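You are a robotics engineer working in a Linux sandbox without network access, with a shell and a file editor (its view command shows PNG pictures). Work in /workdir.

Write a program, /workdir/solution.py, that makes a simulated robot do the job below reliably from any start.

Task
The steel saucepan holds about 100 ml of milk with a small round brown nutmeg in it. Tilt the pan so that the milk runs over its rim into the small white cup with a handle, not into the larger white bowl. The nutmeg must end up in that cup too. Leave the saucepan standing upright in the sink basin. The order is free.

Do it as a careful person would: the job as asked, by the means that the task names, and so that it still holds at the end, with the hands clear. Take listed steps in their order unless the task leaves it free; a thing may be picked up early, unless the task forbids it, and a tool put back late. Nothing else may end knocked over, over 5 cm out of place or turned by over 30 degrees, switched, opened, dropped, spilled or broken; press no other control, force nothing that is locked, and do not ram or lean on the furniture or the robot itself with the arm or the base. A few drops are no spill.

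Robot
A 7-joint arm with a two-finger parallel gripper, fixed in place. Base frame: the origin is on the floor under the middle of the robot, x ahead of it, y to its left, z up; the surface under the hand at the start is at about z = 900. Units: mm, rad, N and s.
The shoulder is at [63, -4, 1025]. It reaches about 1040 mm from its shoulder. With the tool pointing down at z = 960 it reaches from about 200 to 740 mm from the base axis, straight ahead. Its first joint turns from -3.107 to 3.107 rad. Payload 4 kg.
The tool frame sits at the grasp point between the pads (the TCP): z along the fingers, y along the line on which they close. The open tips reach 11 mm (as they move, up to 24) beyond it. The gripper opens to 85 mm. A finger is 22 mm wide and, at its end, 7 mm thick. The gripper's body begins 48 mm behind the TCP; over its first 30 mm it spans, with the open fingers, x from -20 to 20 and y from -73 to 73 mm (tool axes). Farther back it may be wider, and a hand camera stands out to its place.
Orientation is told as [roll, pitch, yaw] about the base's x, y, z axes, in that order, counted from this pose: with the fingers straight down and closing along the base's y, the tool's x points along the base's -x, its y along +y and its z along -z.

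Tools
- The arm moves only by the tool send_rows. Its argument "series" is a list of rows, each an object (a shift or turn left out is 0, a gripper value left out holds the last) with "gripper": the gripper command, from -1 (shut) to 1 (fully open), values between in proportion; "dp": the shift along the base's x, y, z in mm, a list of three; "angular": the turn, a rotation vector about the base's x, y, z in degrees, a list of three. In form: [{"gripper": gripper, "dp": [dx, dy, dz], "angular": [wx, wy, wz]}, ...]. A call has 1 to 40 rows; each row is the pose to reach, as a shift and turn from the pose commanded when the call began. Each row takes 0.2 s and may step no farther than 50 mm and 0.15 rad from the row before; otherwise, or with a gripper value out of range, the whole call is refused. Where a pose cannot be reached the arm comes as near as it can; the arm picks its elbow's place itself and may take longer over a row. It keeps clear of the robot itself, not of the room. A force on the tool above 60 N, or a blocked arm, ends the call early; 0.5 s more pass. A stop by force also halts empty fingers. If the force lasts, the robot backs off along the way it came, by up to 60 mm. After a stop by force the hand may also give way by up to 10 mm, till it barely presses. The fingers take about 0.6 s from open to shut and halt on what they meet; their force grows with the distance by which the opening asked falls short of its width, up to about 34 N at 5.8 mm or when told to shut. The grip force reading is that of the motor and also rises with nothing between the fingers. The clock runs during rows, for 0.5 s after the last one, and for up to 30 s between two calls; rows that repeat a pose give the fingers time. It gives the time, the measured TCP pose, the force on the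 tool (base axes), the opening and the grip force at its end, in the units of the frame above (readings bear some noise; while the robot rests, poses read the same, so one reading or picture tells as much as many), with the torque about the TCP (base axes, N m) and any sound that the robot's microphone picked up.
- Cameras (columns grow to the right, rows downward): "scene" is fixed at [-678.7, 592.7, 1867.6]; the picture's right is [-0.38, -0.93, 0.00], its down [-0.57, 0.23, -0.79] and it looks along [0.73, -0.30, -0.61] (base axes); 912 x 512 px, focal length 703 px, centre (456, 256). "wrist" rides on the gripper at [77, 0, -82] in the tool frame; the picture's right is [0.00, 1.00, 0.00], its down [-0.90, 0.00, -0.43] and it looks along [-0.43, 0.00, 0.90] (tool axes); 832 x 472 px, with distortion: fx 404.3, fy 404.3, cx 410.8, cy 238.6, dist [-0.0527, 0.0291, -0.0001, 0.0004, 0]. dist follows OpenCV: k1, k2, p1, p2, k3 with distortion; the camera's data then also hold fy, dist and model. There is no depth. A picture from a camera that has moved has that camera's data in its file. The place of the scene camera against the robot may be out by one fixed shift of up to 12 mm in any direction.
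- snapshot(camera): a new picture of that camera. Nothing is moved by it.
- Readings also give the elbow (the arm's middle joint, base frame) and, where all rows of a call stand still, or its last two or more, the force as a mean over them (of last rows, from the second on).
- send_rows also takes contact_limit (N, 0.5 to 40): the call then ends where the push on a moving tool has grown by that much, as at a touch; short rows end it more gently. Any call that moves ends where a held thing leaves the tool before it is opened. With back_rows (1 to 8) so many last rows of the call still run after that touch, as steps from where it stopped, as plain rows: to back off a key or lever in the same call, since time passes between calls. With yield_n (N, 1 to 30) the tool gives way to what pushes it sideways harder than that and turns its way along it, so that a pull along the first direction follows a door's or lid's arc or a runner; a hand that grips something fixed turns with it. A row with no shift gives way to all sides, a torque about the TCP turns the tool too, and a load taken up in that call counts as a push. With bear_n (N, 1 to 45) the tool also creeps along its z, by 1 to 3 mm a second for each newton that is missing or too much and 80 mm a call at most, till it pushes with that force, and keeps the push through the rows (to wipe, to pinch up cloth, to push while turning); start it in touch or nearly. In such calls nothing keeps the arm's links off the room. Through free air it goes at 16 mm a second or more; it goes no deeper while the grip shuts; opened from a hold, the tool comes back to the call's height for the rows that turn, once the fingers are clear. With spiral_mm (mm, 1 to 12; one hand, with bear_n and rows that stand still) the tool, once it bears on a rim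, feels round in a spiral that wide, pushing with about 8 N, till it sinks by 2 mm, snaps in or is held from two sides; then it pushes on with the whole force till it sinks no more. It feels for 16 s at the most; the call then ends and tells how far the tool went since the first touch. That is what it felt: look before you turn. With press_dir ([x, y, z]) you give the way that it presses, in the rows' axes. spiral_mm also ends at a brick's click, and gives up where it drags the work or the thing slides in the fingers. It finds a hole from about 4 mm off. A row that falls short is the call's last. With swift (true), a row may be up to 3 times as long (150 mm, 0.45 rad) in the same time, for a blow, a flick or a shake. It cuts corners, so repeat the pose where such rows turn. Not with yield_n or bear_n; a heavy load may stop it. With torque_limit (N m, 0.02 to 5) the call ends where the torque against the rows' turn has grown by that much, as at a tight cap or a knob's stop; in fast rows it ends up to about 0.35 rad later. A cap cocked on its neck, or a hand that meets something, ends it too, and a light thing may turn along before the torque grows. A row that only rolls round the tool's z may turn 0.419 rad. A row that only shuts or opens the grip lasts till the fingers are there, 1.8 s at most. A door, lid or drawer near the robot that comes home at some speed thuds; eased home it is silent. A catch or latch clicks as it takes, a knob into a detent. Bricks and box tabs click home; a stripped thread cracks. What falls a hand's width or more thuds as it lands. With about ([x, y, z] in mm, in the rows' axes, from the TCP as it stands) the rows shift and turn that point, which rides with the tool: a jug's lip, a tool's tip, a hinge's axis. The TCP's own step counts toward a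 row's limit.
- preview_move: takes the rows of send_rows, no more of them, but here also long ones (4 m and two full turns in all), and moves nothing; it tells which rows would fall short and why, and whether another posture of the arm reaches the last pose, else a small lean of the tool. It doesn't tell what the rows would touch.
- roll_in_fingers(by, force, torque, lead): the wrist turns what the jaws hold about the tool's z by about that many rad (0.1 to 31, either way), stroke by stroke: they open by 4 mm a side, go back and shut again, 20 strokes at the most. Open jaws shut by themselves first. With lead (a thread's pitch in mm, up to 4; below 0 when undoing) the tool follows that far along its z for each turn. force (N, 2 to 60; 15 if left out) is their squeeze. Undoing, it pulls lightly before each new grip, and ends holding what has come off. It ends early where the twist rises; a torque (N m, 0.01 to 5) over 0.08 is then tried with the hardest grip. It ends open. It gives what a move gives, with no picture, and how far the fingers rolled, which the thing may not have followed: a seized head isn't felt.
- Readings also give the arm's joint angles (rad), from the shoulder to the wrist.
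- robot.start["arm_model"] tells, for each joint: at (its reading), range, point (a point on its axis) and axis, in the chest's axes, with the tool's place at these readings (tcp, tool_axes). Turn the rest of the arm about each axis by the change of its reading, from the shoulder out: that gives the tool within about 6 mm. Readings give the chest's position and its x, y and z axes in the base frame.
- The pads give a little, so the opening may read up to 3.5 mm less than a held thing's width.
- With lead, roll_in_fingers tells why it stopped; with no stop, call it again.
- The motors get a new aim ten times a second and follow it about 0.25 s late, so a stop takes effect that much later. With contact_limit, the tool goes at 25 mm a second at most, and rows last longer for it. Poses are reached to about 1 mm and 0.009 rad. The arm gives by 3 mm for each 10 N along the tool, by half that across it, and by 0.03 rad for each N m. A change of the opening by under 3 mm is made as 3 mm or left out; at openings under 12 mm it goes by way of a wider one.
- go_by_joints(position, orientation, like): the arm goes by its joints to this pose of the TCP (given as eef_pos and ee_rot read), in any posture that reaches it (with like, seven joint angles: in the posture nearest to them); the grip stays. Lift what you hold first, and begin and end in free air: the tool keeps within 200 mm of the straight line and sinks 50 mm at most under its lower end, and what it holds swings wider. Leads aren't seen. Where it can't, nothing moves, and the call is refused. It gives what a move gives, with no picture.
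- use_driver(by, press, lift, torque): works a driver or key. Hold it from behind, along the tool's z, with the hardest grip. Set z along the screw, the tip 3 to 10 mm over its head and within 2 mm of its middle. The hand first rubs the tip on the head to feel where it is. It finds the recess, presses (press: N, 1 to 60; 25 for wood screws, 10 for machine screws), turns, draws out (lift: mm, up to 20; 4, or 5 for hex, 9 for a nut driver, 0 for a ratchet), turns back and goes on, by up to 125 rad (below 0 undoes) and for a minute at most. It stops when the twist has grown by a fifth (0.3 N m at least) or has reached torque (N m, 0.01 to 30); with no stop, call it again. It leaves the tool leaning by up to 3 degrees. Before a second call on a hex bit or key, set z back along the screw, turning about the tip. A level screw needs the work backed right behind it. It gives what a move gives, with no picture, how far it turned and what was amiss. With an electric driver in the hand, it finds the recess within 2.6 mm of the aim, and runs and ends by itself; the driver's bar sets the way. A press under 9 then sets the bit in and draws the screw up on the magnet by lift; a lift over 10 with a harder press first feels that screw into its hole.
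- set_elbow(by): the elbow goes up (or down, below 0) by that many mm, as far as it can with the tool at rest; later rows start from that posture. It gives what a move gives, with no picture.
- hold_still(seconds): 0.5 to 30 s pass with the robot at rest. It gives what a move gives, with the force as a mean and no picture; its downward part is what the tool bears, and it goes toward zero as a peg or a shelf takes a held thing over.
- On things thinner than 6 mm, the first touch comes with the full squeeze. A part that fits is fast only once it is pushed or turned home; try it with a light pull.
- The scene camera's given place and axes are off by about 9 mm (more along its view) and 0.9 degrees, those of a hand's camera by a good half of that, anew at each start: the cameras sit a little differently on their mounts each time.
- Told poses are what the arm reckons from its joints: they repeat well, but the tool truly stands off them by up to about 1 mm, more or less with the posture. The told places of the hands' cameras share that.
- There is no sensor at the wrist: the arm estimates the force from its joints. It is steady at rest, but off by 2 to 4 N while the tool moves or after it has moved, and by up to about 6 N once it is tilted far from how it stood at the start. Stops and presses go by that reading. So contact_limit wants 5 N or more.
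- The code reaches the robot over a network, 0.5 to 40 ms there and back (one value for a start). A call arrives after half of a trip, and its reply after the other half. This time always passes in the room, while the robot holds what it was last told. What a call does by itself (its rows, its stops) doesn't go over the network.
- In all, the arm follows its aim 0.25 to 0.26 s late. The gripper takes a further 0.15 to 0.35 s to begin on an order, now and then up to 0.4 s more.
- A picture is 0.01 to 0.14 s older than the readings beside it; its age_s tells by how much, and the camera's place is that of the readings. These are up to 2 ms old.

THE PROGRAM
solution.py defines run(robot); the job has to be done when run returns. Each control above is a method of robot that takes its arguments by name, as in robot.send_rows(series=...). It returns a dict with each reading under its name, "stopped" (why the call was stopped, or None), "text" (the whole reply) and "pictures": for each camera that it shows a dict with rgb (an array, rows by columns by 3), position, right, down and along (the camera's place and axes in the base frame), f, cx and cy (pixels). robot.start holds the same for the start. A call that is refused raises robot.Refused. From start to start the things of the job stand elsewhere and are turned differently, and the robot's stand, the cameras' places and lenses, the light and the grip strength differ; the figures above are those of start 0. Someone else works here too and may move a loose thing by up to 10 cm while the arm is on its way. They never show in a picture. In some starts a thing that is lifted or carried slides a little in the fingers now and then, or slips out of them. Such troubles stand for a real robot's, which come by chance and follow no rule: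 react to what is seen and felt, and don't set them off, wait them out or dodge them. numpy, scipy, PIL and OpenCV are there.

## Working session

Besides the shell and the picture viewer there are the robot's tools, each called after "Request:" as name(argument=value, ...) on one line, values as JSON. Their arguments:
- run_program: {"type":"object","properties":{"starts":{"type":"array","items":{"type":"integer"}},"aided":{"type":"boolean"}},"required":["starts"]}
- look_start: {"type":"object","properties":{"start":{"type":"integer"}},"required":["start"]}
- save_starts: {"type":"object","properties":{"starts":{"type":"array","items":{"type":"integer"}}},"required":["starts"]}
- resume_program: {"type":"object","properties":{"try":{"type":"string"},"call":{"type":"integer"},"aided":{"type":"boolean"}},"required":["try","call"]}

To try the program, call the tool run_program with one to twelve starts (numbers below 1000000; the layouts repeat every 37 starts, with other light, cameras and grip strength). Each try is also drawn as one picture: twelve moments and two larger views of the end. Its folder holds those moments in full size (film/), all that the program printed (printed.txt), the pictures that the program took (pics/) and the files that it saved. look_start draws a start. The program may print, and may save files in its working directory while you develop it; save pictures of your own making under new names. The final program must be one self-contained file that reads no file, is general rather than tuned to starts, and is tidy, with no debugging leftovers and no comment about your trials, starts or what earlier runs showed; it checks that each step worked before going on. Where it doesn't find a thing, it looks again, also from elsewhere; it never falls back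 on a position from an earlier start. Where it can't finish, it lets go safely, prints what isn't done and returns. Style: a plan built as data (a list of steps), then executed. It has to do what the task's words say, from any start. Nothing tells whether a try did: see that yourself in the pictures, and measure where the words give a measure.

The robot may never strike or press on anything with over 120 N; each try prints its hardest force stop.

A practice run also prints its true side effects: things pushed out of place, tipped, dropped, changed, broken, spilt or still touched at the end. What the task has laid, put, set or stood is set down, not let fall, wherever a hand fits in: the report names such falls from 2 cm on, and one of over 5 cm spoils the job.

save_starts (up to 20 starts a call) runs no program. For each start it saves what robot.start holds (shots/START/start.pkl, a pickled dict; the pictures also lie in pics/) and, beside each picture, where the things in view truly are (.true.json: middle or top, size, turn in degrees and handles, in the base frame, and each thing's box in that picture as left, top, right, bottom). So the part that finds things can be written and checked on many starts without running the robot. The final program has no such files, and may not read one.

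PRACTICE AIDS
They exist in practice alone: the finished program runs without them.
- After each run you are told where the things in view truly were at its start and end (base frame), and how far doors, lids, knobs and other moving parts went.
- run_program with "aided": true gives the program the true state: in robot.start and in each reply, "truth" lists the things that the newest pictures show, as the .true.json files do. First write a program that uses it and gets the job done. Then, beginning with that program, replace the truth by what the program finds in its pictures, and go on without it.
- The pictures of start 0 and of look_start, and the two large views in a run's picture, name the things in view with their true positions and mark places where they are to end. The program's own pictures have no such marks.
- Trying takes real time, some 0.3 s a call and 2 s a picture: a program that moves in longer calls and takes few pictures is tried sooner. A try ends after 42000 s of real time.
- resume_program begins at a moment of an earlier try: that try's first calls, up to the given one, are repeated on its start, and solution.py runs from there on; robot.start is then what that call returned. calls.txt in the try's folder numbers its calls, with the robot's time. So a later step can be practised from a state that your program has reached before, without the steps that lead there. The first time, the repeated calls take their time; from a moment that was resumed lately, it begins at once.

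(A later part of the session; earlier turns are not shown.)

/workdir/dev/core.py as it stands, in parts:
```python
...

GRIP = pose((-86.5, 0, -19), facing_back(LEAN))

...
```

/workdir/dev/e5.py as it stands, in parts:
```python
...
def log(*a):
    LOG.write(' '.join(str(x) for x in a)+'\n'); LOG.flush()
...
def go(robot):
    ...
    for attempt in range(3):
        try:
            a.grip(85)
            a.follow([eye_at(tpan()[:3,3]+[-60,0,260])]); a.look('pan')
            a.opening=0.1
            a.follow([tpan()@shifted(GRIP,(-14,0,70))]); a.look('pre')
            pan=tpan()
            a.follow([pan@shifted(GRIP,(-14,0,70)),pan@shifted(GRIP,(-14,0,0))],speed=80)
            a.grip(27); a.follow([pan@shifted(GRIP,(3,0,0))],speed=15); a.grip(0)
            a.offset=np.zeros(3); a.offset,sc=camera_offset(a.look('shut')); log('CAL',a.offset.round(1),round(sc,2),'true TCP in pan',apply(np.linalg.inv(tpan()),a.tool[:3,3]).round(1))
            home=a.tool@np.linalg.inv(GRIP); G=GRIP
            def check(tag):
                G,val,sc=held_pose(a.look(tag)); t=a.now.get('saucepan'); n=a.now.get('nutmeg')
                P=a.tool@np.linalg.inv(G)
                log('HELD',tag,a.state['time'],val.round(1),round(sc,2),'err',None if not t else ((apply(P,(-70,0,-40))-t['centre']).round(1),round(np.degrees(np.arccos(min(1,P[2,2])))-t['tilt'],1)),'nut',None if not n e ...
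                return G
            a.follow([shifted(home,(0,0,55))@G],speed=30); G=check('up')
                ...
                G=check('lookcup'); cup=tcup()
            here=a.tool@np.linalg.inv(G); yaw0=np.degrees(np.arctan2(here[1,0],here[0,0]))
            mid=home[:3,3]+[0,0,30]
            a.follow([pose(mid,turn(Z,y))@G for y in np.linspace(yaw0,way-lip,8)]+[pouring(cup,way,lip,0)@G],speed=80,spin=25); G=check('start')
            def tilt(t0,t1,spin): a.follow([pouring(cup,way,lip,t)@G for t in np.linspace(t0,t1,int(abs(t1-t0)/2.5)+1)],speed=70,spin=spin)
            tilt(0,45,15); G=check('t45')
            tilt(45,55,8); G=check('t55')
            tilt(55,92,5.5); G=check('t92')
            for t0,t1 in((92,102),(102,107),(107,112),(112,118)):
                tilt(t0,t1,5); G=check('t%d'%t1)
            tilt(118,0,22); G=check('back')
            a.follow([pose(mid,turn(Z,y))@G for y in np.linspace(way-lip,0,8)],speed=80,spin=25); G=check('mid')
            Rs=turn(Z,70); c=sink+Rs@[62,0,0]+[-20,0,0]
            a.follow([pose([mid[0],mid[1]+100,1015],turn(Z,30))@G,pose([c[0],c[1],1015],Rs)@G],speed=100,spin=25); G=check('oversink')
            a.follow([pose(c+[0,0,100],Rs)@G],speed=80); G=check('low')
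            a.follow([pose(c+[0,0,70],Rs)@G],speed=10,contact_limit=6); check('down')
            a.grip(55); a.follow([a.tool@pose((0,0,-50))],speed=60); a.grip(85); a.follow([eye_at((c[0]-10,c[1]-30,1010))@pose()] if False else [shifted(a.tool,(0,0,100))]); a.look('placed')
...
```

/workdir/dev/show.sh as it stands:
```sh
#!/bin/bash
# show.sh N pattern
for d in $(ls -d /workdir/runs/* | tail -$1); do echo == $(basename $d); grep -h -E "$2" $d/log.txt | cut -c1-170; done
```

Request:
run_program(starts=[3,0], aided=true)

```text
start 3: the program ran to its end; ended at 112 s after 63 calls; force stops 0; side effects: none; picture: runs/008_start3/film.png
truly, at the start (base frame, mm): saucepan middle [400.0, 130.0, 940.0], turned 180.0 degrees; cup middle [536.0, -40.0, 935.0], turned -10.0 degrees; sink bowl inside top [540.0, 490.0, 732.0], turned -90.0 degrees; nutmeg middle [471.0, 130.0, 913.0], turned -90.0 degrees; soap dispenser pump middle [640.0, -10.0, 1058.0], slid to -0.0 (shut 0.0, open 13.0); lid middle [700.0, 90.0, 984.0], turned -90.0 degrees; soap dispenser middle [640.0, -20.0, 968.0], turned -90.0 degrees; honey jar middle [700.0, 90.0, 944.0], turned -90.0 degrees; sponge middle [700.0, 200.0, 916.0]; tap spout middle [697.0, 490.0, 1174.0], turned to 0.0 degrees (shut 0.0, open 60.0)
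truly, at the end (base frame, mm): saucepan middle [516.0, 479.0, 772.0], turned -109.0 degrees; cup middle [536.0, -40.0, 935.0], turned -10.0 degrees; sink bowl inside top [540.0, 490.0, 732.0], turned -90.0 degrees; soap dispenser pump middle [640.0, -10.0, 1058.0], slid to -0.0 (shut 0.0, open 13.0); soap dispenser middle [640.0, -20.0, 968.0], turned -90.0 degrees; lid middle [700.0, 90.0, 984.0], turned -90.0 degrees; honey jar middle [700.0, 90.0, 944.0], turned -90.0 degrees; bowl middle [600.0, -271.0, 949.0], turned -90.0 degrees; sponge middle [700.0, 200.0, 916.0]; draining tray middle [660.0, -355.0, 917.0], turned -90.0 degrees
truly, parts that move: soap dispenser pump slides from 0 (shut) to 13 (open) mm: -0 at the start, -0 to -0 on the way, -0 at the end; tap spout turns from 0 (shut) to 60 (open) degrees: 0 at the start, 0 to 0 on the way, 0 at the end; tap lever turns from 0 (shut) to 40 (open) degrees: 0 at the start, 0 to 0 on the way, 0 at the end

start 0: the program ran to its end; ended at 120 s after 63 calls; force stops 0; side effects: none; picture: runs/008_start0/film.png
truly, at the start (base frame, mm): saucepan middle [300.0, 230.0, 940.0], turned 180.0 degrees; cup middle [290.0, 15.0, 935.0], turned -104.0 degrees; sink bowl inside top [440.0, 590.0, 732.0], turned -90.0 degrees; nutmeg middle [372.0, 230.0, 913.0], turned -90.0 degrees; soap dispenser pump middle [540.0, 90.0, 1058.0], slid to -0.0 (shut 0.0, open 13.0); lid middle [600.0, 190.0, 984.0], turned -90.0 degrees; soap dispenser middle [540.0, 80.0, 968.0], turned -90.0 degrees; honey jar middle [600.0, 190.0, 944.0], turned -90.0 degrees; sponge middle [600.0, 300.0, 916.0]; tap spout middle [597.0, 590.0, 1174.0], turned to 0.0 degrees (shut 0.0, open 60.0)
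truly, at the end (base frame, mm): saucepan middle [417.0, 580.0, 772.0], turned -110.0 degrees; cup middle [290.0, 15.0, 935.0], turned -104.0 degrees; soap dispenser pump middle [540.0, 90.0, 1058.0], slid to -0.0 (shut 0.0, open 13.0); soap dispenser middle [540.0, 80.0, 968.0], turned -90.0 degrees; bowl middle [500.0, -171.0, 949.0], turned -90.0 degrees; cutlery drawer middle [373.0, 16.0, 767.0], slid to 0.0 (shut 0.0, open 343.0); lid middle [600.0, 190.0, 984.0], turned -90.0 degrees; glass middle [485.0, -270.0, 964.0], turned -90.0 degrees; honey jar middle [600.0, 190.0, 944.0], turned -90.0 degrees
truly, parts that move: soap dispenser pump slides from 0 (shut) to 13 (open) mm: -0 at the start, -0 to -0 on the way, -0 at the end; tap spout turns from 0 (shut) to 60 (open) degrees: 0 at the start, 0 to 0 on the way, 0 at the end; tap lever turns from 0 (shut) to 40 (open) degrees: 0 at the start, 0 to 0 on the way, 0 at the end; paper roll turns from 0 (shut) to 360 (open) degrees: 0 at the start, 0 to 0 on the way, 0 at the end; cutlery drawer slides from 0 (shut) to 343 (open) mm: 0 at the start, 0 to 0 on the way, 0 at the end; second drawer slides from 0 (shut) to 343 (open) mm: 0 at the start, 0 to 0 on the way, 0 at the end; left sink door turns from 0 (shut) to 100 (open) degrees: 0 at the start, 0 to 0 on the way, 0 at the end; right sink door turns from 0 (shut) to 100 (open) degrees: 0 at the start, 0 to 0 on the way, 0 at the end
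```

```bash
cd /workdir; dev/show.sh 2 '^[A-Z]'
```

```text
== 008_start0
CAL [ 2.1  1.1 -1. ] 0.72 true TCP in pan [-83.4  -0.1 -18.7]
HELD up 38.4 [ 0.2  0.   2.3  1.8 -0.3 -0.1] 0.73 err (array([2.8, 0.5, 2.2]), np.float64(1.9)) nut [ 77. 200.  -3.]
PLAN -85 15 [193.  82.  44.  44. 106.]
HELD lookcup 41.1 [-0.4  0.  -1.3 -1.1 -0.5  0.2] 0.72 err (array([ 3.5,  0.2, -1.4]), np.float64(1.2)) nut [ 70. 132.  -3.]
HELD start 51.9 [ 1.6  0.  -2.  -1.4 -0.1 -0.2] 0.73 err (array([-0.5, -5.4, -1.7]), np.float64(0.1)) nut [-10. 149. -33.]
HELD t45 56.5 [ 1.7  0.  -2.1 -2.   0.2 -0.3] 0.72 err (array([-1. , -2.3, -4.9]), np.float64(-1.5)) nut None
HELD t55 59.2 [ 2.   0.   0.9  0.3 -0.1 -0.3] 0.71 err (array([-0.7, -3.9, -3.3]), np.float64(0.3)) nut None
HELD t92 67.7 [ 1.5  0.  -2.1 -2.   0.  -0.4] 0.76 err (array([-1.6,  1.7, -4.7]), np.float64(-2.3)) nut None
HELD t102 71.6 [ 1.2  0.  -1.4 -1.3  0.2 -0.6] 0.76 err (array([-1.5,  1.9, -4.5]), np.float64(-1.3)) nut None
HELD t107 74.0 [ 1.1  0.  -2.1 -2.1 -0.3 -0.1] 0.79 err (array([-1.7,  3. , -4.5]), np.float64(-1.6)) nut None
HELD t112 76.7 [ 1.3  0.  -0.8 -1.1  0.  -0.4] 0.8 err (array([-1. ,  2.7, -4. ]), np.float64(-1.0)) nut None
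HELD t118 79.5 [ 1.2  0.  -0.8 -1.   0.3 -0.5] 0.79 err (array([-2. ,  2.5, -3. ]), np.float64(-1.1)) nut None
HELD back 86.9 [ 9.4  0.  -3.5  1.3  0.1 -0.6] 0.76 err (array([-0.9, -5.2,  0.2]), np.float64(-0.3)) nut None
HELD mid 93.6 [ 7.   0.  -5.2 -0.   0.1  0. ] 0.72 err (array([ 3.1,  0.2, -0.6]), np.float64(1.7)) nut None
HELD oversink 99.2 [ 7.4  0.  -3.8  1.2 -0.   0.9] 0.81 err (array([ 0.6,  2.6, -0.2]), np.float64(0.1)) nut None
HELD low 103.8 [ 8.2  0.  -1.2  6.4 -0.1  0.1] 0.57 err (array([1.5, 1.9, 2.8]), np.float64(1.4)) nut None
HELD down 107.5 [ 8.1  0.  -3.5  6.2 -0.4  0.8] 0.73 err (array([0.8, 2.7, 1.4]), np.float64(1.1)) nut None
== 008_start3
CAL [2.9 1.6 5.1] 0.67 true TCP in pan [-83.7  -0.2 -18.7]
HELD up 39.7 [-0.8  0.  -2.3 -1.7  0.3  0. ] 0.73 err (array([ 2.8,  0.3, -1.7]), np.float64(1.9)) nut [-50. 167.  -3.]
PLAN -85 -60 [179. 108.  34.  36.  38.]
HELD lookcup 42.6 [-0.4  0.  -2.3 -1.7  0.1 -0.2] 0.68 err (array([ 2.4,  1.8, -2. ]), np.float64(-1.7)) nut [ -1. 146.  -3.]
HELD start 48.1 [-1.6  0.  -2.4 -1.6 -0.1  0. ] 0.7 err (array([ 2.1, -0.8, -2. ]), np.float64(-1.7)) nut [-16. 151. -34.]
HELD t45 52.6 [-0.5  0.  -0.7  0.   0.2  0. ] 0.7 err (array([ 1.8, -0.2, -1.1]), np.float64(-0.2)) nut [-11.  97.  -2.]
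HELD t55 55.6 [-0.7  0.  -0.7 -0.   0.  -0.2] 0.69 err (array([ 1.5, -0.4, -1.2]), np.float64(-0.1)) nut [-8. 68. 13.]
HELD t92 63.6 [-0.1  0.  -0.4  0.4  0.  -0.6] 0.73 err (array([ 1.6,  0.9, -1.8]), np.float64(0.3)) nut [-10.  70.  25.]
HELD t102 67.0 [-0.3  0.  -2.  -0.9  0.4 -0.8] 0.73 err (array([ 2.2,  2.9, -1.5]), np.float64(-0.4)) nut [-8. 62. 34.]
HELD t107 69.6 [ 0.5  0.   0.6  0.9  0.4 -0.8] 0.71 err (array([ 2.1,  0.4, -1.6]), np.float64(0.8)) nut [-5. 21. 24.]
HELD t112 72.2 [-0.   0.  -1.6 -0.7  0.2 -0.8] 0.72 err (array([ 2.4,  2.6, -1.5]), np.float64(-0.8)) nut [ -1. -13. -58.]
HELD t118 75.1 [-0.2  0.  -1.4 -0.4  0.6 -1.1] 0.66 err (array([ 2.4,  2.6, -0.7]), np.float64(0.7)) nut [ -1. -13. -58.]
HELD back 82.2 [-0.7  0.   0.9  0.6  0.3 -0.1] 0.72 err (array([ 2.3, -0.1,  0.6]), np.float64(-0.0)) nut [ -1. -13. -58.]
HELD mid 85.8 [-0.8  0.  -2.1 -1.4 -0.2  0.1] 0.7 err (array([ 3. ,  0.6, -1. ]), np.float64(1.2)) nut [ -1. -13. -58.]
HELD oversink 91.5 [ 0.5  0.   1.4  1.   0.2 -0.9] 0.77 err (array([1. , 3.3, 1.1]), np.float64(1.1)) nut [ -1. -13. -58.]
HELD low 95.9 [ 0.5  0.  -0.7 -0.4 -0.1 -0.8] 0.77 err (array([1.4, 4. , 0.1]), np.float64(1.0)) nut [ -1. -13. -58.]
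HELD down 99.6 [ 0.2  0.  -0.7 -0.6 -0.3 -0.7] 0.75 err (array([1.7, 3.4, 0.1]), np.float64(0.9)) nut [ -1. -13. -58.]
```

```bash
cd /workdir
sed -i 's/GRIP = pose((-86.5, 0, -19)/GRIP = pose((-83.7, 0, -19)/' dev/core.py; sed -i 's/shifted(GRIP,(3,0,0))/shifted(GRIP,(6,0,0))/; s/(-14,0,/(-17,0,/g; s/((92,102),(102,107),(107,112),(112,118))/((92,105),(105,112),(112,118))/' dev/e5.py; cat dev/core.py dev/e5.py > solution.py
```

```text
(no output)
```

Request:
run_program(starts=[1,4,6,8,16,19,26,27,29,34], aided=true)

```text
start 1: the program ran to its end; ended at 115 s after 62 calls; force stops 0; side effects: none; picture: runs/009_start1/film.png
truly, at the start (base frame, mm): saucepan middle [300.0, 130.0, 940.0], turned -180.0 degrees; cup middle [339.0, -36.0, 935.0], turned -51.0 degrees; sink bowl inside top [440.0, 490.0, 732.0], turned -90.0 degrees; nutmeg middle [371.0, 130.0, 913.0], turned -90.0 degrees; soap dispenser pump middle [540.0, -10.0, 1058.0], slid to -0.0 (shut 0.0, open 13.0); lid middle [600.0, 90.0, 984.0], turned -90.0 degrees; soap dispenser middle [540.0, -20.0, 968.0], turned -90.0 degrees; honey jar middle [600.0, 90.0, 944.0], turned -90.0 degrees; sponge middle [600.0, 200.0, 916.0]; bowl middle [500.0, -271.0, 949.0], turned -90.0 degrees
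truly, at the end (base frame, mm): saucepan middle [418.0, 483.0, 772.0], turned -111.0 degrees; cup middle [339.0, -36.0, 935.0], turned -51.0 degrees; soap dispenser pump middle [540.0, -10.0, 1058.0], slid to -0.0 (shut 0.0, open 13.0); soap dispenser middle [540.0, -20.0, 968.0], turned -90.0 degrees; lid middle [600.0, 90.0, 984.0], turned -90.0 degrees; cutlery drawer middle [373.0, -84.0, 767.0], slid to 0.0 (shut 0.0, open 343.0); bowl middle [500.0, -271.0, 949.0], turned -90.0 degrees; honey jar middle [600.0, 90.0, 944.0], turned -90.0 degrees; glass middle [485.0, -370.0, 964.0], turned -90.0 degrees; sponge middle [600.0, 200.0, 916.0]
truly, parts that move: soap dispenser pump slides from 0 (shut) to 13 (open) mm: -0 at the start, -0 to -0 on the way, -0 at the end; tap spout turns from 0 (shut) to 60 (open) degrees: 0 at the start, 0 to 0 on the way, 0 at the end; tap lever turns from 0 (shut) to 40 (open) degrees: 0 at the start, 0 to 0 on the way, 0 at the end; cutlery drawer slides from 0 (shut) to 343 (open) mm: 0 at the start, 0 to 0 on the way, 0 at the end; second drawer slides from 0 (shut) to 343 (open) mm: 0 at the start, 0 to 0 on the way, 0 at the end; left sink door turns from 0 (shut) to 100 (open) degrees: 0 at the start, 0 to 0 on the way, 0 at the end; right sink door turns from 0 (shut) to 100 (open) degrees: 0 at the start, 0 to 0 on the way, 0 at the end

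start 4: the program ran to its end; ended at 71 s after 39 calls; force stops 0; side effects: saucepan tipped; saucepan is still touched; picture: runs/009_start4/film.png
truly, at the start (base frame, mm): saucepan middle [350.0, 130.0, 940.0], turned 180.0 degrees; cup middle [476.0, -127.0, 935.0], turned -2.0 degrees; sink bowl inside top [490.0, 490.0, 732.0], turned -90.0 degrees; nutmeg middle [421.0, 130.0, 913.0], turned -90.0 degrees; soap dispenser pump middle [590.0, -10.0, 1058.0], slid to -0.0 (shut 0.0, open 13.0); soap dispenser middle [590.0, -20.0, 968.0], turned -90.0 degrees; bowl middle [550.0, -271.0, 949.0], turned -90.0 degrees; glass middle [535.0, -370.0, 964.0], turned -90.0 degrees; lid middle [650.0, 90.0, 984.0], turned -90.0 degrees; honey jar middle [650.0, 90.0, 944.0], turned -90.0 degrees; draining tray middle [610.0, -355.0, 917.0], turned -90.0 degrees
truly, at the end (base frame, mm): saucepan middle [443.0, -96.0, 1127.0], turned -137.0 degrees; cup middle [476.0, -127.0, 935.0], turned -2.0 degrees; sink bowl inside top [490.0, 490.0, 732.0], turned -90.0 degrees; soap dispenser pump middle [590.0, -10.0, 1058.0], slid to -0.0 (shut 0.0, open 13.0); soap dispenser middle [590.0, -20.0, 968.0], turned -90.0 degrees; bowl middle [550.0, -271.0, 949.0], turned -90.0 degrees; lid middle [650.0, 90.0, 984.0], turned -90.0 degrees; honey jar middle [650.0, 90.0, 944.0], turned -90.0 degrees; draining tray middle [610.0, -355.0, 917.0], turned -90.0 degrees; sponge middle [650.0, 200.0, 916.0]
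truly, parts that move: soap dispenser pump slides from 0 (shut) to 13 (open) mm: -0 at the start, -0 to -0 on the way, -0 at the end; tap spout turns from 0 (shut) to 60 (open) degrees: 0 at the start, 0 to 0 on the way, 0 at the end; tap lever turns from 0 (shut) to 40 (open) degrees: 0 at the start, 0 to 0 on the way, 0 at the end

start 6: the program ran to its end; ended at 109 s after 61 calls; force stops 0; side effects: none; picture: runs/009_start6/film.png
truly, at the start (base frame, mm): saucepan middle [400.0, 180.0, 940.0], turned 180.0 degrees; cup middle [547.0, 50.0, 935.0], turned -2.0 degrees; sink bowl inside top [540.0, 540.0, 732.0], turned -90.0 degrees; nutmeg middle [472.0, 180.0, 913.0], turned -90.0 degrees; pink cloth middle [302.0, 579.0, 908.0], its own corners [[272.0, 760.0, 903.0], [275.0, 402.0, 903.0], [275.0, 401.0, 909.0], [274.0, 754.0, 909.0]], 60% lying open
truly, at the end (base frame, mm): saucepan middle [518.0, 530.0, 772.0], turned -109.0 degrees; cup middle [547.0, 50.0, 935.0], turned -2.0 degrees; sink bowl inside top [540.0, 540.0, 732.0], turned -90.0 degrees; soap dispenser pump middle [640.0, 40.0, 1058.0], slid to -0.0 (shut 0.0, open 13.0); soap dispenser middle [640.0, 30.0, 969.0], turned -90.0 degrees; lid middle [700.0, 140.0, 984.0], turned -90.0 degrees; honey jar middle [700.0, 140.0, 944.0], turned -90.0 degrees; bowl middle [600.0, -221.0, 949.0], turned -90.0 degrees; sponge middle [700.0, 250.0, 916.0]; draining tray middle [660.0, -305.0, 917.0], turned -90.0 degrees
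truly, parts that move: soap dispenser pump slides from 0 (shut) to 13 (open) mm: -0 at the start, -0 to -0 on the way, -0 at the end; tap spout turns from 0 (shut) to 60 (open) degrees: 0 at the start, 0 to 0 on the way, 0 at the end; tap lever turns from 0 (shut) to 40 (open) degrees: 0 at the start, 0 to 0 on the way, 0 at the end

start 8: the program ran to its end; ended at 112 s after 61 calls; force stops 0; side effects: none; picture: runs/009_start8/film.png
truly, at the start (base frame, mm): saucepan middle [400.0, 180.0, 940.0], turned 180.0 degrees; cup middle [525.0, -43.0, 935.0], turned 148.0 degrees; sink bowl inside top [540.0, 540.0, 732.0], turned -90.0 degrees; nutmeg middle [472.0, 180.0, 913.0], turned -90.0 degrees; soap dispenser pump middle [640.0, 40.0, 1058.0], slid to -0.0 (shut 0.0, open 13.0); bowl middle [600.0, -221.0, 949.0], turned -90.0 degrees; soap dispenser middle [640.0, 30.0, 968.0], turned -90.0 degrees; glass middle [585.0, -320.0, 964.0], turned -90.0 degrees; lid middle [700.0, 140.0, 984.0], turned -90.0 degrees; honey jar middle [700.0, 140.0, 944.0], turned -90.0 degrees; draining tray middle [660.0, -305.0, 917.0], turned -90.0 degrees; glass middle [585.0, -405.0, 964.0], turned -90.0 degrees
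truly, at the end (base frame, mm): saucepan middle [519.0, 533.0, 772.0], turned -111.0 degrees; cup middle [525.0, -43.0, 935.0], turned 148.0 degrees; sink bowl inside top [540.0, 540.0, 732.0], turned -90.0 degrees; soap dispenser pump middle [640.0, 40.0, 1058.0], slid to -0.0 (shut 0.0, open 13.0); soap dispenser middle [640.0, 30.0, 969.0], turned -90.0 degrees; bowl middle [600.0, -221.0, 949.0], turned -90.0 degrees; lid middle [700.0, 140.0, 984.0], turned -90.0 degrees; glass middle [585.0, -320.0, 964.0], turned -90.0 degrees; honey jar middle [700.0, 140.0, 944.0], turned -90.0 degrees; draining tray middle [660.0, -305.0, 917.0], turned -90.0 degrees; glass middle [715.0, -320.0, 964.0], turned -90.0 degrees; sponge middle [700.0, 250.0, 916.0]
truly, parts that move: soap dispenser pump slides from 0 (shut) to 13 (open) mm: -0 at the start, -0 to -0 on the way, -0 at the end; tap spout turns from 0 (shut) to 60 (open) degrees: 0 at the start, 0 to 0 on the way, 0 at the end; tap lever turns from 0 (shut) to 40 (open) degrees: 0 at the start, 0 to 0 on the way, 0 at the end

start 16: the program ran to its end; ended at 114 s after 61 calls; force stops 0; side effects: none; picture: runs/009_start16/film.png
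truly, at the start (base frame, mm): saucepan middle [300.0, 180.0, 940.0], turned -180.0 degrees; cup middle [416.0, -70.0, 935.0], turned -162.0 degrees; sink bowl inside top [440.0, 540.0, 732.0], turned -90.0 degrees; nutmeg middle [371.0, 180.0, 913.0], turned -90.0 degrees; pink cloth middle [202.0, 579.0, 908.0], its own corners [[172.0, 760.0, 903.0], [175.0, 402.0, 903.0], [175.0, 401.0, 909.0], [174.0, 754.0, 909.0]], 60% lying open
truly, at the end (base frame, mm): saucepan middle [417.0, 533.0, 772.0], turned -112.0 degrees; cup middle [416.0, -70.0, 935.0], turned -162.0 degrees; sink bowl inside top [440.0, 540.0, 732.0], turned -90.0 degrees; soap dispenser pump middle [540.0, 40.0, 1058.0], slid to -0.0 (shut 0.0, open 13.0); soap dispenser middle [540.0, 30.0, 968.0], turned -90.0 degrees; bowl middle [500.0, -221.0, 949.0], turned -90.0 degrees; glass middle [485.0, -320.0, 964.0], turned -90.0 degrees; lid middle [600.0, 140.0, 984.0], turned -90.0 degrees; honey jar middle [600.0, 140.0, 944.0], turned -90.0 degrees; draining tray middle [560.0, -305.0, 917.0], turned -90.0 degrees; glass middle [615.0, -320.0, 964.0], turned -90.0 degrees; glass middle [485.0, -405.0, 964.0], turned -90.0 degrees; sponge middle [600.0, 250.0, 916.0]; glass middle [615.0, -405.0, 964.0], turned -90.0 degrees
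truly, parts that move: soap dispenser pump slides from 0 (shut) to 13 (open) mm: -0 at the start, -0 to -0 on the way, -0 at the end; tap spout turns from 0 (shut) to 60 (open) degrees: 0 at the start, 0 to 0 on the way, 0 at the end; tap lever turns from 0 (shut) to 40 (open) degrees: 0 at the start, 0 to 0 on the way, 0 at the end

start 19: the program ran to its end; ended at 117 s after 61 calls; force stops 0; side effects: none; picture: runs/009_start19/film.png
truly, at the start (base frame, mm): saucepan middle [300.0, 180.0, 940.0], turned 180.0 degrees; cup middle [435.0, -61.0, 935.0], turned -171.0 degrees; sink bowl inside top [440.0, 540.0, 732.0], turned -90.0 degrees; nutmeg middle [372.0, 180.0, 913.0], turned -90.0 degrees; soap dispenser pump middle [540.0, 40.0, 1058.0], slid to -0.0 (shut 0.0, open 13.0); bowl middle [500.0, -221.0, 949.0], turned -90.0 degrees; soap dispenser middle [540.0, 30.0, 968.0], turned -90.0 degrees; glass middle [485.0, -320.0, 964.0], turned -90.0 degrees; lid middle [600.0, 140.0, 984.0], turned -90.0 degrees; draining tray middle [560.0, -305.0, 917.0], turned -90.0 degrees; glass middle [485.0, -405.0, 964.0], turned -90.0 degrees; honey jar middle [600.0, 140.0, 944.0], turned -90.0 degrees
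truly, at the end (base frame, mm): saucepan middle [419.0, 536.0, 772.0], turned -110.0 degrees; cup middle [435.0, -61.0, 935.0], turned -171.0 degrees; sink bowl inside top [440.0, 540.0, 732.0], turned -90.0 degrees; soap dispenser pump middle [540.0, 40.0, 1058.0], slid to -0.0 (shut 0.0, open 13.0); soap dispenser middle [540.0, 30.0, 969.0], turned -90.0 degrees; bowl middle [500.0, -221.0, 949.0], turned -90.0 degrees; lid middle [600.0, 140.0, 984.0], turned -90.0 degrees; glass middle [485.0, -320.0, 964.0], turned -90.0 degrees; honey jar middle [600.0, 140.0, 944.0], turned -90.0 degrees; draining tray middle [560.0, -305.0, 917.0], turned -90.0 degrees; glass middle [615.0, -320.0, 964.0], turned -90.0 degrees; sponge middle [600.0, 250.0, 916.0]
truly, parts that move: soap dispenser pump slides from 0 (shut) to 13 (open) mm: -0 at the start, -0 to -0 on the way, -0 at the end; tap spout turns from 0 (shut) to 60 (open) degrees: 0 at the start, 0 to 0 on the way, 0 at the end; tap lever turns from 0 (shut) to 40 (open) degrees: 0 at the start, 0 to 0 on the way, 0 at the end

start 26: the program ran to its end; ended at 130 s after 62 calls; force stops 0; side effects: spilled 57 ml or g; something was spilt; picture: runs/009_start26/film.png
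truly, at the start (base frame, mm): saucepan middle [300.0, 230.0, 940.0], turned 180.0 degrees; cup middle [308.0, -32.0, 935.0], turned 28.0 degrees; sink bowl inside top [440.0, 590.0, 732.0], turned -90.0 degrees; nutmeg middle [372.0, 230.0, 913.0], turned -90.0 degrees; soap dispenser pump middle [540.0, 90.0, 1058.0], slid to -0.0 (shut 0.0, open 13.0); soap dispenser middle [540.0, 80.0, 968.0], turned -90.0 degrees; lid middle [600.0, 190.0, 984.0], turned -90.0 degrees; honey jar middle [600.0, 190.0, 944.0], turned -90.0 degrees; bowl middle [500.0, -171.0, 949.0], turned -90.0 degrees; sponge middle [600.0, 300.0, 916.0]
truly, at the end (base frame, mm): saucepan middle [418.0, 583.0, 772.0], turned -111.0 degrees; cup middle [308.0, -32.0, 935.0], turned 28.0 degrees; sink bowl inside top [440.0, 590.0, 732.0], turned -90.0 degrees; soap dispenser pump middle [540.0, 90.0, 1058.0], slid to -0.0 (shut 0.0, open 13.0); bowl middle [500.0, -171.0, 949.0], turned -90.0 degrees; soap dispenser middle [540.0, 80.0, 968.0], turned -90.0 degrees; glass middle [485.0, -270.0, 964.0], turned -90.0 degrees; hob power key middle [130.0, -364.0, 906.0], slid to -0.0 (shut 0.0, open 2.0); glass middle [485.0, -355.0, 964.0], turned -90.0 degrees; draining tray middle [560.0, -255.0, 917.0], turned -90.0 degrees; lid middle [600.0, 190.0, 984.0], turned -90.0 degrees; hob minus key middle [102.0, -393.0, 906.0], slid to -0.0 (shut 0.0, open 2.0); honey jar middle [600.0, 190.0, 944.0], turned -90.0 degrees
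truly, parts that move: soap dispenser pump slides from 0 (shut) to 13 (open) mm: -0 at the start, -0 to -0 on the way, -0 at the end; tap spout turns from 0 (shut) to 60 (open) degrees: 0 at the start, 0 to 0 on the way, 0 at the end; hob power key slides from 0 (shut) to 2 (open) mm: -0 at the start, -0 to -0 on the way, -0 at the end; hob minus key slides from 0 (shut) to 2 (open) mm: -0 at the start, -0 to -0 on the way, -0 at the end

start 27: the program ran to its end; ended at 120 s after 61 calls; force stops 0; side effects: none; picture: runs/009_start27/film.png
truly, at the start (base frame, mm): saucepan middle [300.0, 130.0, 940.0], turned -180.0 degrees; cup middle [342.0, -125.0, 935.0], turned 175.0 degrees; sink bowl inside top [440.0, 490.0, 732.0], turned -90.0 degrees; nutmeg middle [371.0, 130.0, 913.0], turned -90.0 degrees; soap dispenser pump middle [540.0, -10.0, 1058.0], slid to -0.0 (shut 0.0, open 13.0); lid middle [600.0, 90.0, 984.0], turned -90.0 degrees; soap dispenser middle [540.0, -20.0, 968.0], turned -90.0 degrees; honey jar middle [600.0, 90.0, 944.0], turned -90.0 degrees; sponge middle [600.0, 200.0, 916.0]; tap spout middle [597.0, 490.0, 1174.0], turned to 0.0 degrees (shut 0.0, open 60.0)
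truly, at the end (base frame, mm): saucepan middle [415.0, 485.0, 772.0], turned -110.0 degrees; cup middle [342.0, -125.0, 935.0], turned 175.0 degrees; soap dispenser pump middle [540.0, -10.0, 1058.0], slid to -0.0 (shut 0.0, open 13.0); bowl middle [500.0, -271.0, 949.0], turned -90.0 degrees; soap dispenser middle [540.0, -20.0, 968.0], turned -90.0 degrees; glass middle [485.0, -370.0, 964.0], turned -90.0 degrees; cutlery drawer middle [373.0, -84.0, 767.0], slid to 0.0 (shut 0.0, open 343.0); lid middle [600.0, 90.0, 984.0], turned -90.0 degrees; draining tray middle [560.0, -355.0, 917.0], turned -90.0 degrees; honey jar middle [600.0, 90.0, 944.0], turned -90.0 degrees; glass middle [485.0, -455.0, 964.0], turned -90.0 degrees; glass middle [615.0, -370.0, 964.0], turned -90.0 degrees
truly, parts that move: soap dispenser pump slides from 0 (shut) to 13 (open) mm: -0 at the start, -0 to -0 on the way, -0 at the end; tap spout turns from 0 (shut) to 60 (open) degrees: 0 at the start, 0 to 0 on the way, 0 at the end; tap lever turns from 0 (shut) to 40 (open) degrees: 0 at the start, 0 to 0 on the way, 0 at the end; cutlery drawer slides from 0 (shut) to 343 (open) mm: 0 at the start, 0 to 0 on the way, 0 at the end; second drawer slides from 0 (shut) to 343 (open) mm: 0 at the start, 0 to 0 on the way, 0 at the end; left sink door turns from 0 (shut) to 100 (open) degrees: 0 at the start, 0 to 0 on the way, 0 at the end; right sink door turns from 0 (shut) to 100 (open) degrees: 0 at the start, 0 to 0 on the way, 0 at the end

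start 29: the program ran to its end; ended at 112 s after 61 calls; force stops 0; side effects: none; picture: runs/009_start29/film.png
truly, at the start (base frame, mm): saucepan middle [300.0, 130.0, 940.0], turned 180.0 degrees; cup middle [442.0, -47.0, 935.0], turned 153.0 degrees; sink bowl inside top [440.0, 490.0, 732.0], turned -90.0 degrees; nutmeg middle [371.0, 130.0, 913.0], turned -90.0 degrees; soap dispenser pump middle [540.0, -10.0, 1058.0], slid to -0.0 (shut 0.0, open 13.0); soap dispenser middle [540.0, -20.0, 968.0], turned -90.0 degrees; bowl middle [500.0, -271.0, 949.0], turned -90.0 degrees; lid middle [600.0, 90.0, 984.0], turned -90.0 degrees; honey jar middle [600.0, 90.0, 944.0], turned -90.0 degrees; glass middle [485.0, -370.0, 964.0], turned -90.0 degrees; draining tray middle [560.0, -355.0, 917.0], turned -90.0 degrees; glass middle [615.0, -370.0, 964.0], turned -90.0 degrees; sponge middle [600.0, 200.0, 916.0]
truly, at the end (base frame, mm): saucepan middle [417.0, 482.0, 772.0], turned -109.0 degrees; cup middle [442.0, -47.0, 935.0], turned 153.0 degrees; sink bowl inside top [440.0, 490.0, 732.0], turned -90.0 degrees; soap dispenser pump middle [540.0, -10.0, 1058.0], slid to -0.0 (shut 0.0, open 13.0); soap dispenser middle [540.0, -20.0, 969.0], turned -90.0 degrees; lid middle [600.0, 90.0, 984.0], turned -90.0 degrees; bowl middle [500.0, -271.0, 949.0], turned -90.0 degrees; honey jar middle [600.0, 90.0, 944.0], turned -90.0 degrees; sponge middle [600.0, 200.0, 916.0]; draining tray middle [560.0, -355.0, 917.0], turned -90.0 degrees; glass middle [615.0, -370.0, 964.0], turned -90.0 degrees
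truly, parts that move: soap dispenser pump slides from 0 (shut) to 13 (open) mm: -0 at the start, -0 to -0 on the way, -0 at the end; tap spout turns from 0 (shut) to 60 (open) degrees: 0 at the start, 0 to 0 on the way, 0 at the end; tap lever turns from 0 (shut) to 40 (open) degrees: 0 at the start, 0 to 0 on the way, 0 at the end

start 34: the program ran to its end; ended at 117 s after 62 calls; force stops 0; side effects: none; picture: runs/009_start34/film.png
truly, at the start (base frame, mm): saucepan middle [300.0, 230.0, 940.0], turned 180.0 degrees; cup middle [422.0, -5.0, 935.0], turned 8.0 degrees; sink bowl inside top [440.0, 590.0, 732.0], turned -90.0 degrees; nutmeg middle [372.0, 230.0, 913.0], turned -90.0 degrees; soap dispenser pump middle [540.0, 90.0, 1058.0], slid to -0.0 (shut 0.0, open 13.0); soap dispenser middle [540.0, 80.0, 968.0], turned -90.0 degrees; bowl middle [500.0, -171.0, 949.0], turned -90.0 degrees; lid middle [600.0, 190.0, 984.0], turned -90.0 degrees; honey jar middle [600.0, 190.0, 944.0], turned -90.0 degrees; glass middle [485.0, -270.0, 964.0], turned -90.0 degrees
truly, at the end (base frame, mm): saucepan middle [416.0, 583.0, 772.0], turned -111.0 degrees; cup middle [422.0, -5.0, 935.0], turned 8.0 degrees; soap dispenser pump middle [540.0, 90.0, 1058.0], slid to -0.0 (shut 0.0, open 13.0); soap dispenser middle [540.0, 80.0, 969.0], turned -90.0 degrees; bowl middle [500.0, -171.0, 949.0], turned -90.0 degrees; lid middle [600.0, 190.0, 984.0], turned -90.0 degrees; glass middle [485.0, -270.0, 964.0], turned -90.0 degrees; cutlery drawer middle [373.0, 16.0, 767.0], slid to 0.0 (shut 0.0, open 343.0); honey jar middle [600.0, 190.0, 944.0], turned -90.0 degrees; draining tray middle [560.0, -255.0, 917.0],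 turned -90.0 degrees; glass middle [485.0, -355.0, 964.0], turned -90.0 degrees; sponge middle [600.0, 300.0, 916.0]; glass middle [615.0, -355.0, 964.0], turned -90.0 degrees
truly, parts that move: soap dispenser pump slides from 0 (shut) to 13 (open) mm: -0 at the start, -0 to -0 on the way, -0 at the end; tap spout turns from 0 (shut) to 60 (open) degrees: 0 at the start, 0 to 0 on the way, 0 at the end; tap lever turns from 0 (shut) to 40 (open) degrees: 0 at the start, 0 to 0 on the way, 0 at the end; paper roll turns from 0 (shut) to 360 (open) degrees: 0 at the start, 0 to 0 on the way, 0 at the end; cutlery drawer slides from 0 (shut) to 343 (open) mm: 0 at the start, 0 to 0 on the way, 0 at the end; second drawer slides from 0 (shut) to 343 (open) mm: 0 at the start, 0 to 0 on the way, 0 at the end; left sink door turns from 0 (shut) to 100 (open) degrees: 0 at the start, 0 to 0 on the way, 0 at the end; right sink door turns from 0 (shut) to 100 (open) degrees: 0 at the start, 0 to 0 on the way, 0 at the end
```

```bash
cd /workdir; dev/show.sh 10 '^(MOVED|CAL|PLAN|SLIP|TROUBLE|HELD (t55|t118|low))' | sed 's/np.float64//; s/array//' | cut -c1-125
```

```text
== 009_start1
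CAL [ 0.8 -3.   2.3] 0.68 true TCP in pan [-83.    0.5 -19.2]
PLAN -120 -15 [ 64. 107.  34.  78. 104.]
HELD t55 55.9 [ 7.5  0.  -0.7  9.1  0.   0.6] 0.61 err (([-0.9, -2.8,  0. ]), (1.9)) nut [40. 67.  9.]
HELD t118 76.0 [ 6.   0.  -2.   8.   0.   0.7] 0.76 err (([ 0. , -1.6, -1.3]), (1.0)) nut [ -4. -12. -61.]
HELD low 98.6 [ 11.6   0.  -12.2  25.6   0.7   0.9] 0.58 err (([-0.1,  0.5, -2. ]), (-0.8)) nut [ -4. -12. -61.]
== 009_start16
CAL [ 1.5 -2.3 -3.3] 0.73 true TCP in pan [-83.8   0.2 -18.5]
PLAN -90 -30 [193.  90.  20.  18.  98.]
HELD t55 56.7 [ 1.4  0.   0.8 -0.1  0.  -0. ] 0.7 err (([ 1.4, -1.5, -0.4]), (0.1)) nut [-3. 69. 13.]
HELD t118 74.7 [-0.1  0.  -1.1 -1.8  0.3  0.4] 0.75 err (([ 0.3,  0.2, -0.5]), (-1.2)) nut [ -4. -13. -60.]
HELD low 97.0 [-0.9  0.  -3.2 -2.4 -0.2  1.5] 0.78 err (([-0.4, -0.2, -2.8]), (-2.6)) nut [ -4. -13. -60.]
== 009_start19
CAL [-6.8 -0.4  4.4] 0.7 true TCP in pan [-83.5  -0.1 -19.3]
PLAN -85 -30 [199.  75.  14.  10.  93.]
HELD t55 57.4 [ 0.9  0.   5.4  2.1 -0.1 -0.2] 0.51 err (([-0.2, -3.5,  2.9]), (1.2)) nut [-10.  67.  12.]
HELD t118 77.0 [-1.6  0.  -4.  -2.1 -0.3  0.1] 0.59 err (([-0.6,  2.6,  2.4]), (-2.5)) nut [ -8.  -9. -61.]
HELD low 99.9 [-1.   0.   2.5  2.2 -0.2 -0. ] 0.77 err (([-0.6, -1.5,  2. ]), (-1.5)) nut [ -8.  -9. -61.]
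== 009_start26
CAL [-7.5 -0.2 11.3] 0.5 true TCP in pan [-83.4   0.5 -18.7]
PLAN -130 -15 [ 36. 108.  37.  51. 101.]
HELD t55 64.4 [ 2.1  0.  -5.6 -7.9  0.2  0.1] 0.36 err (([ 0.3, -2.9, -6.1]), (-10.5)) nut [63. 79. 14.]
HELD t118 87.3 [ 2.7  0.   7.4  4.5 -0.8  1. ] 0.52 err (([-3.7, -6.2, -5.4]), (0.9)) nut [ -1.  -6. -61.]
HELD low 113.2 [ 3.   0.  -1.3  8.4 -0.5  0.9] 0.54 err (([0.2, 0.5, 4.2]), (-0.8)) nut [ -1.  -6. -61.]
MOVED placed 124.1 saucepan [418.0, 582.0, 776.0] -111.0 [418.0, 583.0, 772.0] -111.0
== 009_start27
CAL [-1.3  0.4 -0.5] 0.73 true TCP in pan [-83.7  -0.5 -18.8]
PLAN -105 0 [218.  68.  36.  53. 111.]
HELD t55 61.0 [0.6 0.  4.9 4.3 0.2 0.2] 0.59 err (([-1.1, -3.4,  4.1]), (2.8)) nut [14. 67. 11.]
HELD t118 80.3 [-1.7  0.  -4.3 -1.3 -0.7  1.6] 0.75 err (([0.5, 2.2, 1.2]), (-3.6)) nut [-12.  -7. -61.]
HELD low 104.4 [-1.1  0.  -2.   1.  -0.5 -0.5] 0.8 err (([-0.4, -1.4, -0.7]), (-0.8)) nut [-12.  -7. -61.]
MOVED placed 114.5 saucepan [417.0, 484.0, 777.0] -109.0 [415.0, 485.0, 772.0] -110.0
== 009_start29
CAL [-3.2  2.7 11.1] 0.57 true TCP in pan [-84.   -0.2 -19.1]
PLAN -80 -45 [139.  81.   9.   7.  78.]
HELD t55 55.2 [-0.8  0.  -5.1 -2.9 -0.1 -0.4] 0.67 err (([-0.2,  3. , -3.2]), (-2.0)) nut [-7. 70. 15.]
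HELD t118 74.3 [ 0.9  0.  -0.4  0.  -0.2 -0.8] 0.72 err (([ 0.2,  1.3, -0.2]), (-0.0)) nut [-10.  -7. -61.]
HELD low 96.5 [ 2.   0.  -3.6  0.5  0.2 -1.1] 0.76 err (([ 0.4,  1.6, -1.7]), (1.6)) nut [-10.  -7. -61.]
== 009_start34
CAL [ 0.8  1.8 -2.6] 0.71 true TCP in pan [-83.8  -0.6 -18.9]
PLAN -95 -15 [189. 114.  37.  33. 104.]
HELD t55 58.9 [ 5.   0.  -2.3  5.2 -0.5 -0.9] 0.7 err (([-0. , -0.8, -1.8]), (-1.5)) nut [ 3. 84.  8.]
HELD t118 78.6 [ 5.   0.  -1.5  5.8 -0.5 -0.5] 0.76 err (([-0.2, -0.1, -0.9]), (-0.0)) nut [  2.   4. -61.]
HELD low 101.4 [ 8.1  0.  -5.6 18.7 -1.1  1.4] 0.64 err (([ 1.7,  1.4, -3.1]), (3.3)) nut [  2.   4. -61.]
== 009_start4
CAL [-2.5 -5.5  2.4] 0.73 true TCP in pan [-83.4   0.1 -18.6]
PLAN -95 -15 [161.  60.  29.  28. 104.]
HELD t55 58.2 [ 1.1  0.   0.1 -1.8  1.4  0.4] 0.66 err (([ 1.3, -1.5, -1.1]), (-1.4)) nut [ 1. 73. 13.]
TROUBLE stopped in row 17: the arm was blocked (upper arm on something outside); the commanded pose is now the measured one
== 009_start6
CAL [ 0.2 -8.5 -7.3] 0.61 true TCP in pan [-83.7   0.8 -18.6]
PLAN -90 -60 [153. 162.  67.  26.  35.]
HELD t55 53.3 [ 2.3  0.  -3.8  4.3 -0.1 -0.3] 0.59 err (([ 0.3,  2. , -2.7]), (-0.7)) nut [-5. 68. 10.]
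HELD t118 71.5 [ 5.2  0.  -0.9  2.2 -0.2 -1.1] 0.66 err (([-0.4,  0.5, -0.9]), (0.9)) nut [ -7.   1. -60.]
HELD low 92.3 [ 7.3  0.  -3.3 13.6 -0.9 -0.6] 0.71 err (([ 0.8,  1.5, -0.6]), (-0.4)) nut [ -7.   1. -60.]
== 009_start8
CAL [ 2.7 -2.6 -0.4] 0.71 true TCP in pan [-84.9  -0.2 -18.6]
PLAN -85 -60 [179. 109.  42.  23.  43.]
HELD t55 55.7 [ 6.1  0.   0.7 14.3 -0.1 -0.4] 0.62 err (([-0.8, -0.5,  0.6]), (-0.1)) nut [ 3. 70. 13.]
HELD t118 73.4 [ 5.6  0.   0.5 13.8  0.   0.5] 0.63 err (([-0.8, -1.1,  0.4]), (0.2)) nut [  6. -12. -58.]
HELD low 95.0 [ 5.8  0.  -2.9 14.8 -1.9  1.1] 0.62 err (([-0.9,  0.3, -0.1]), (2.4)) nut [  6. -12. -58.]
```

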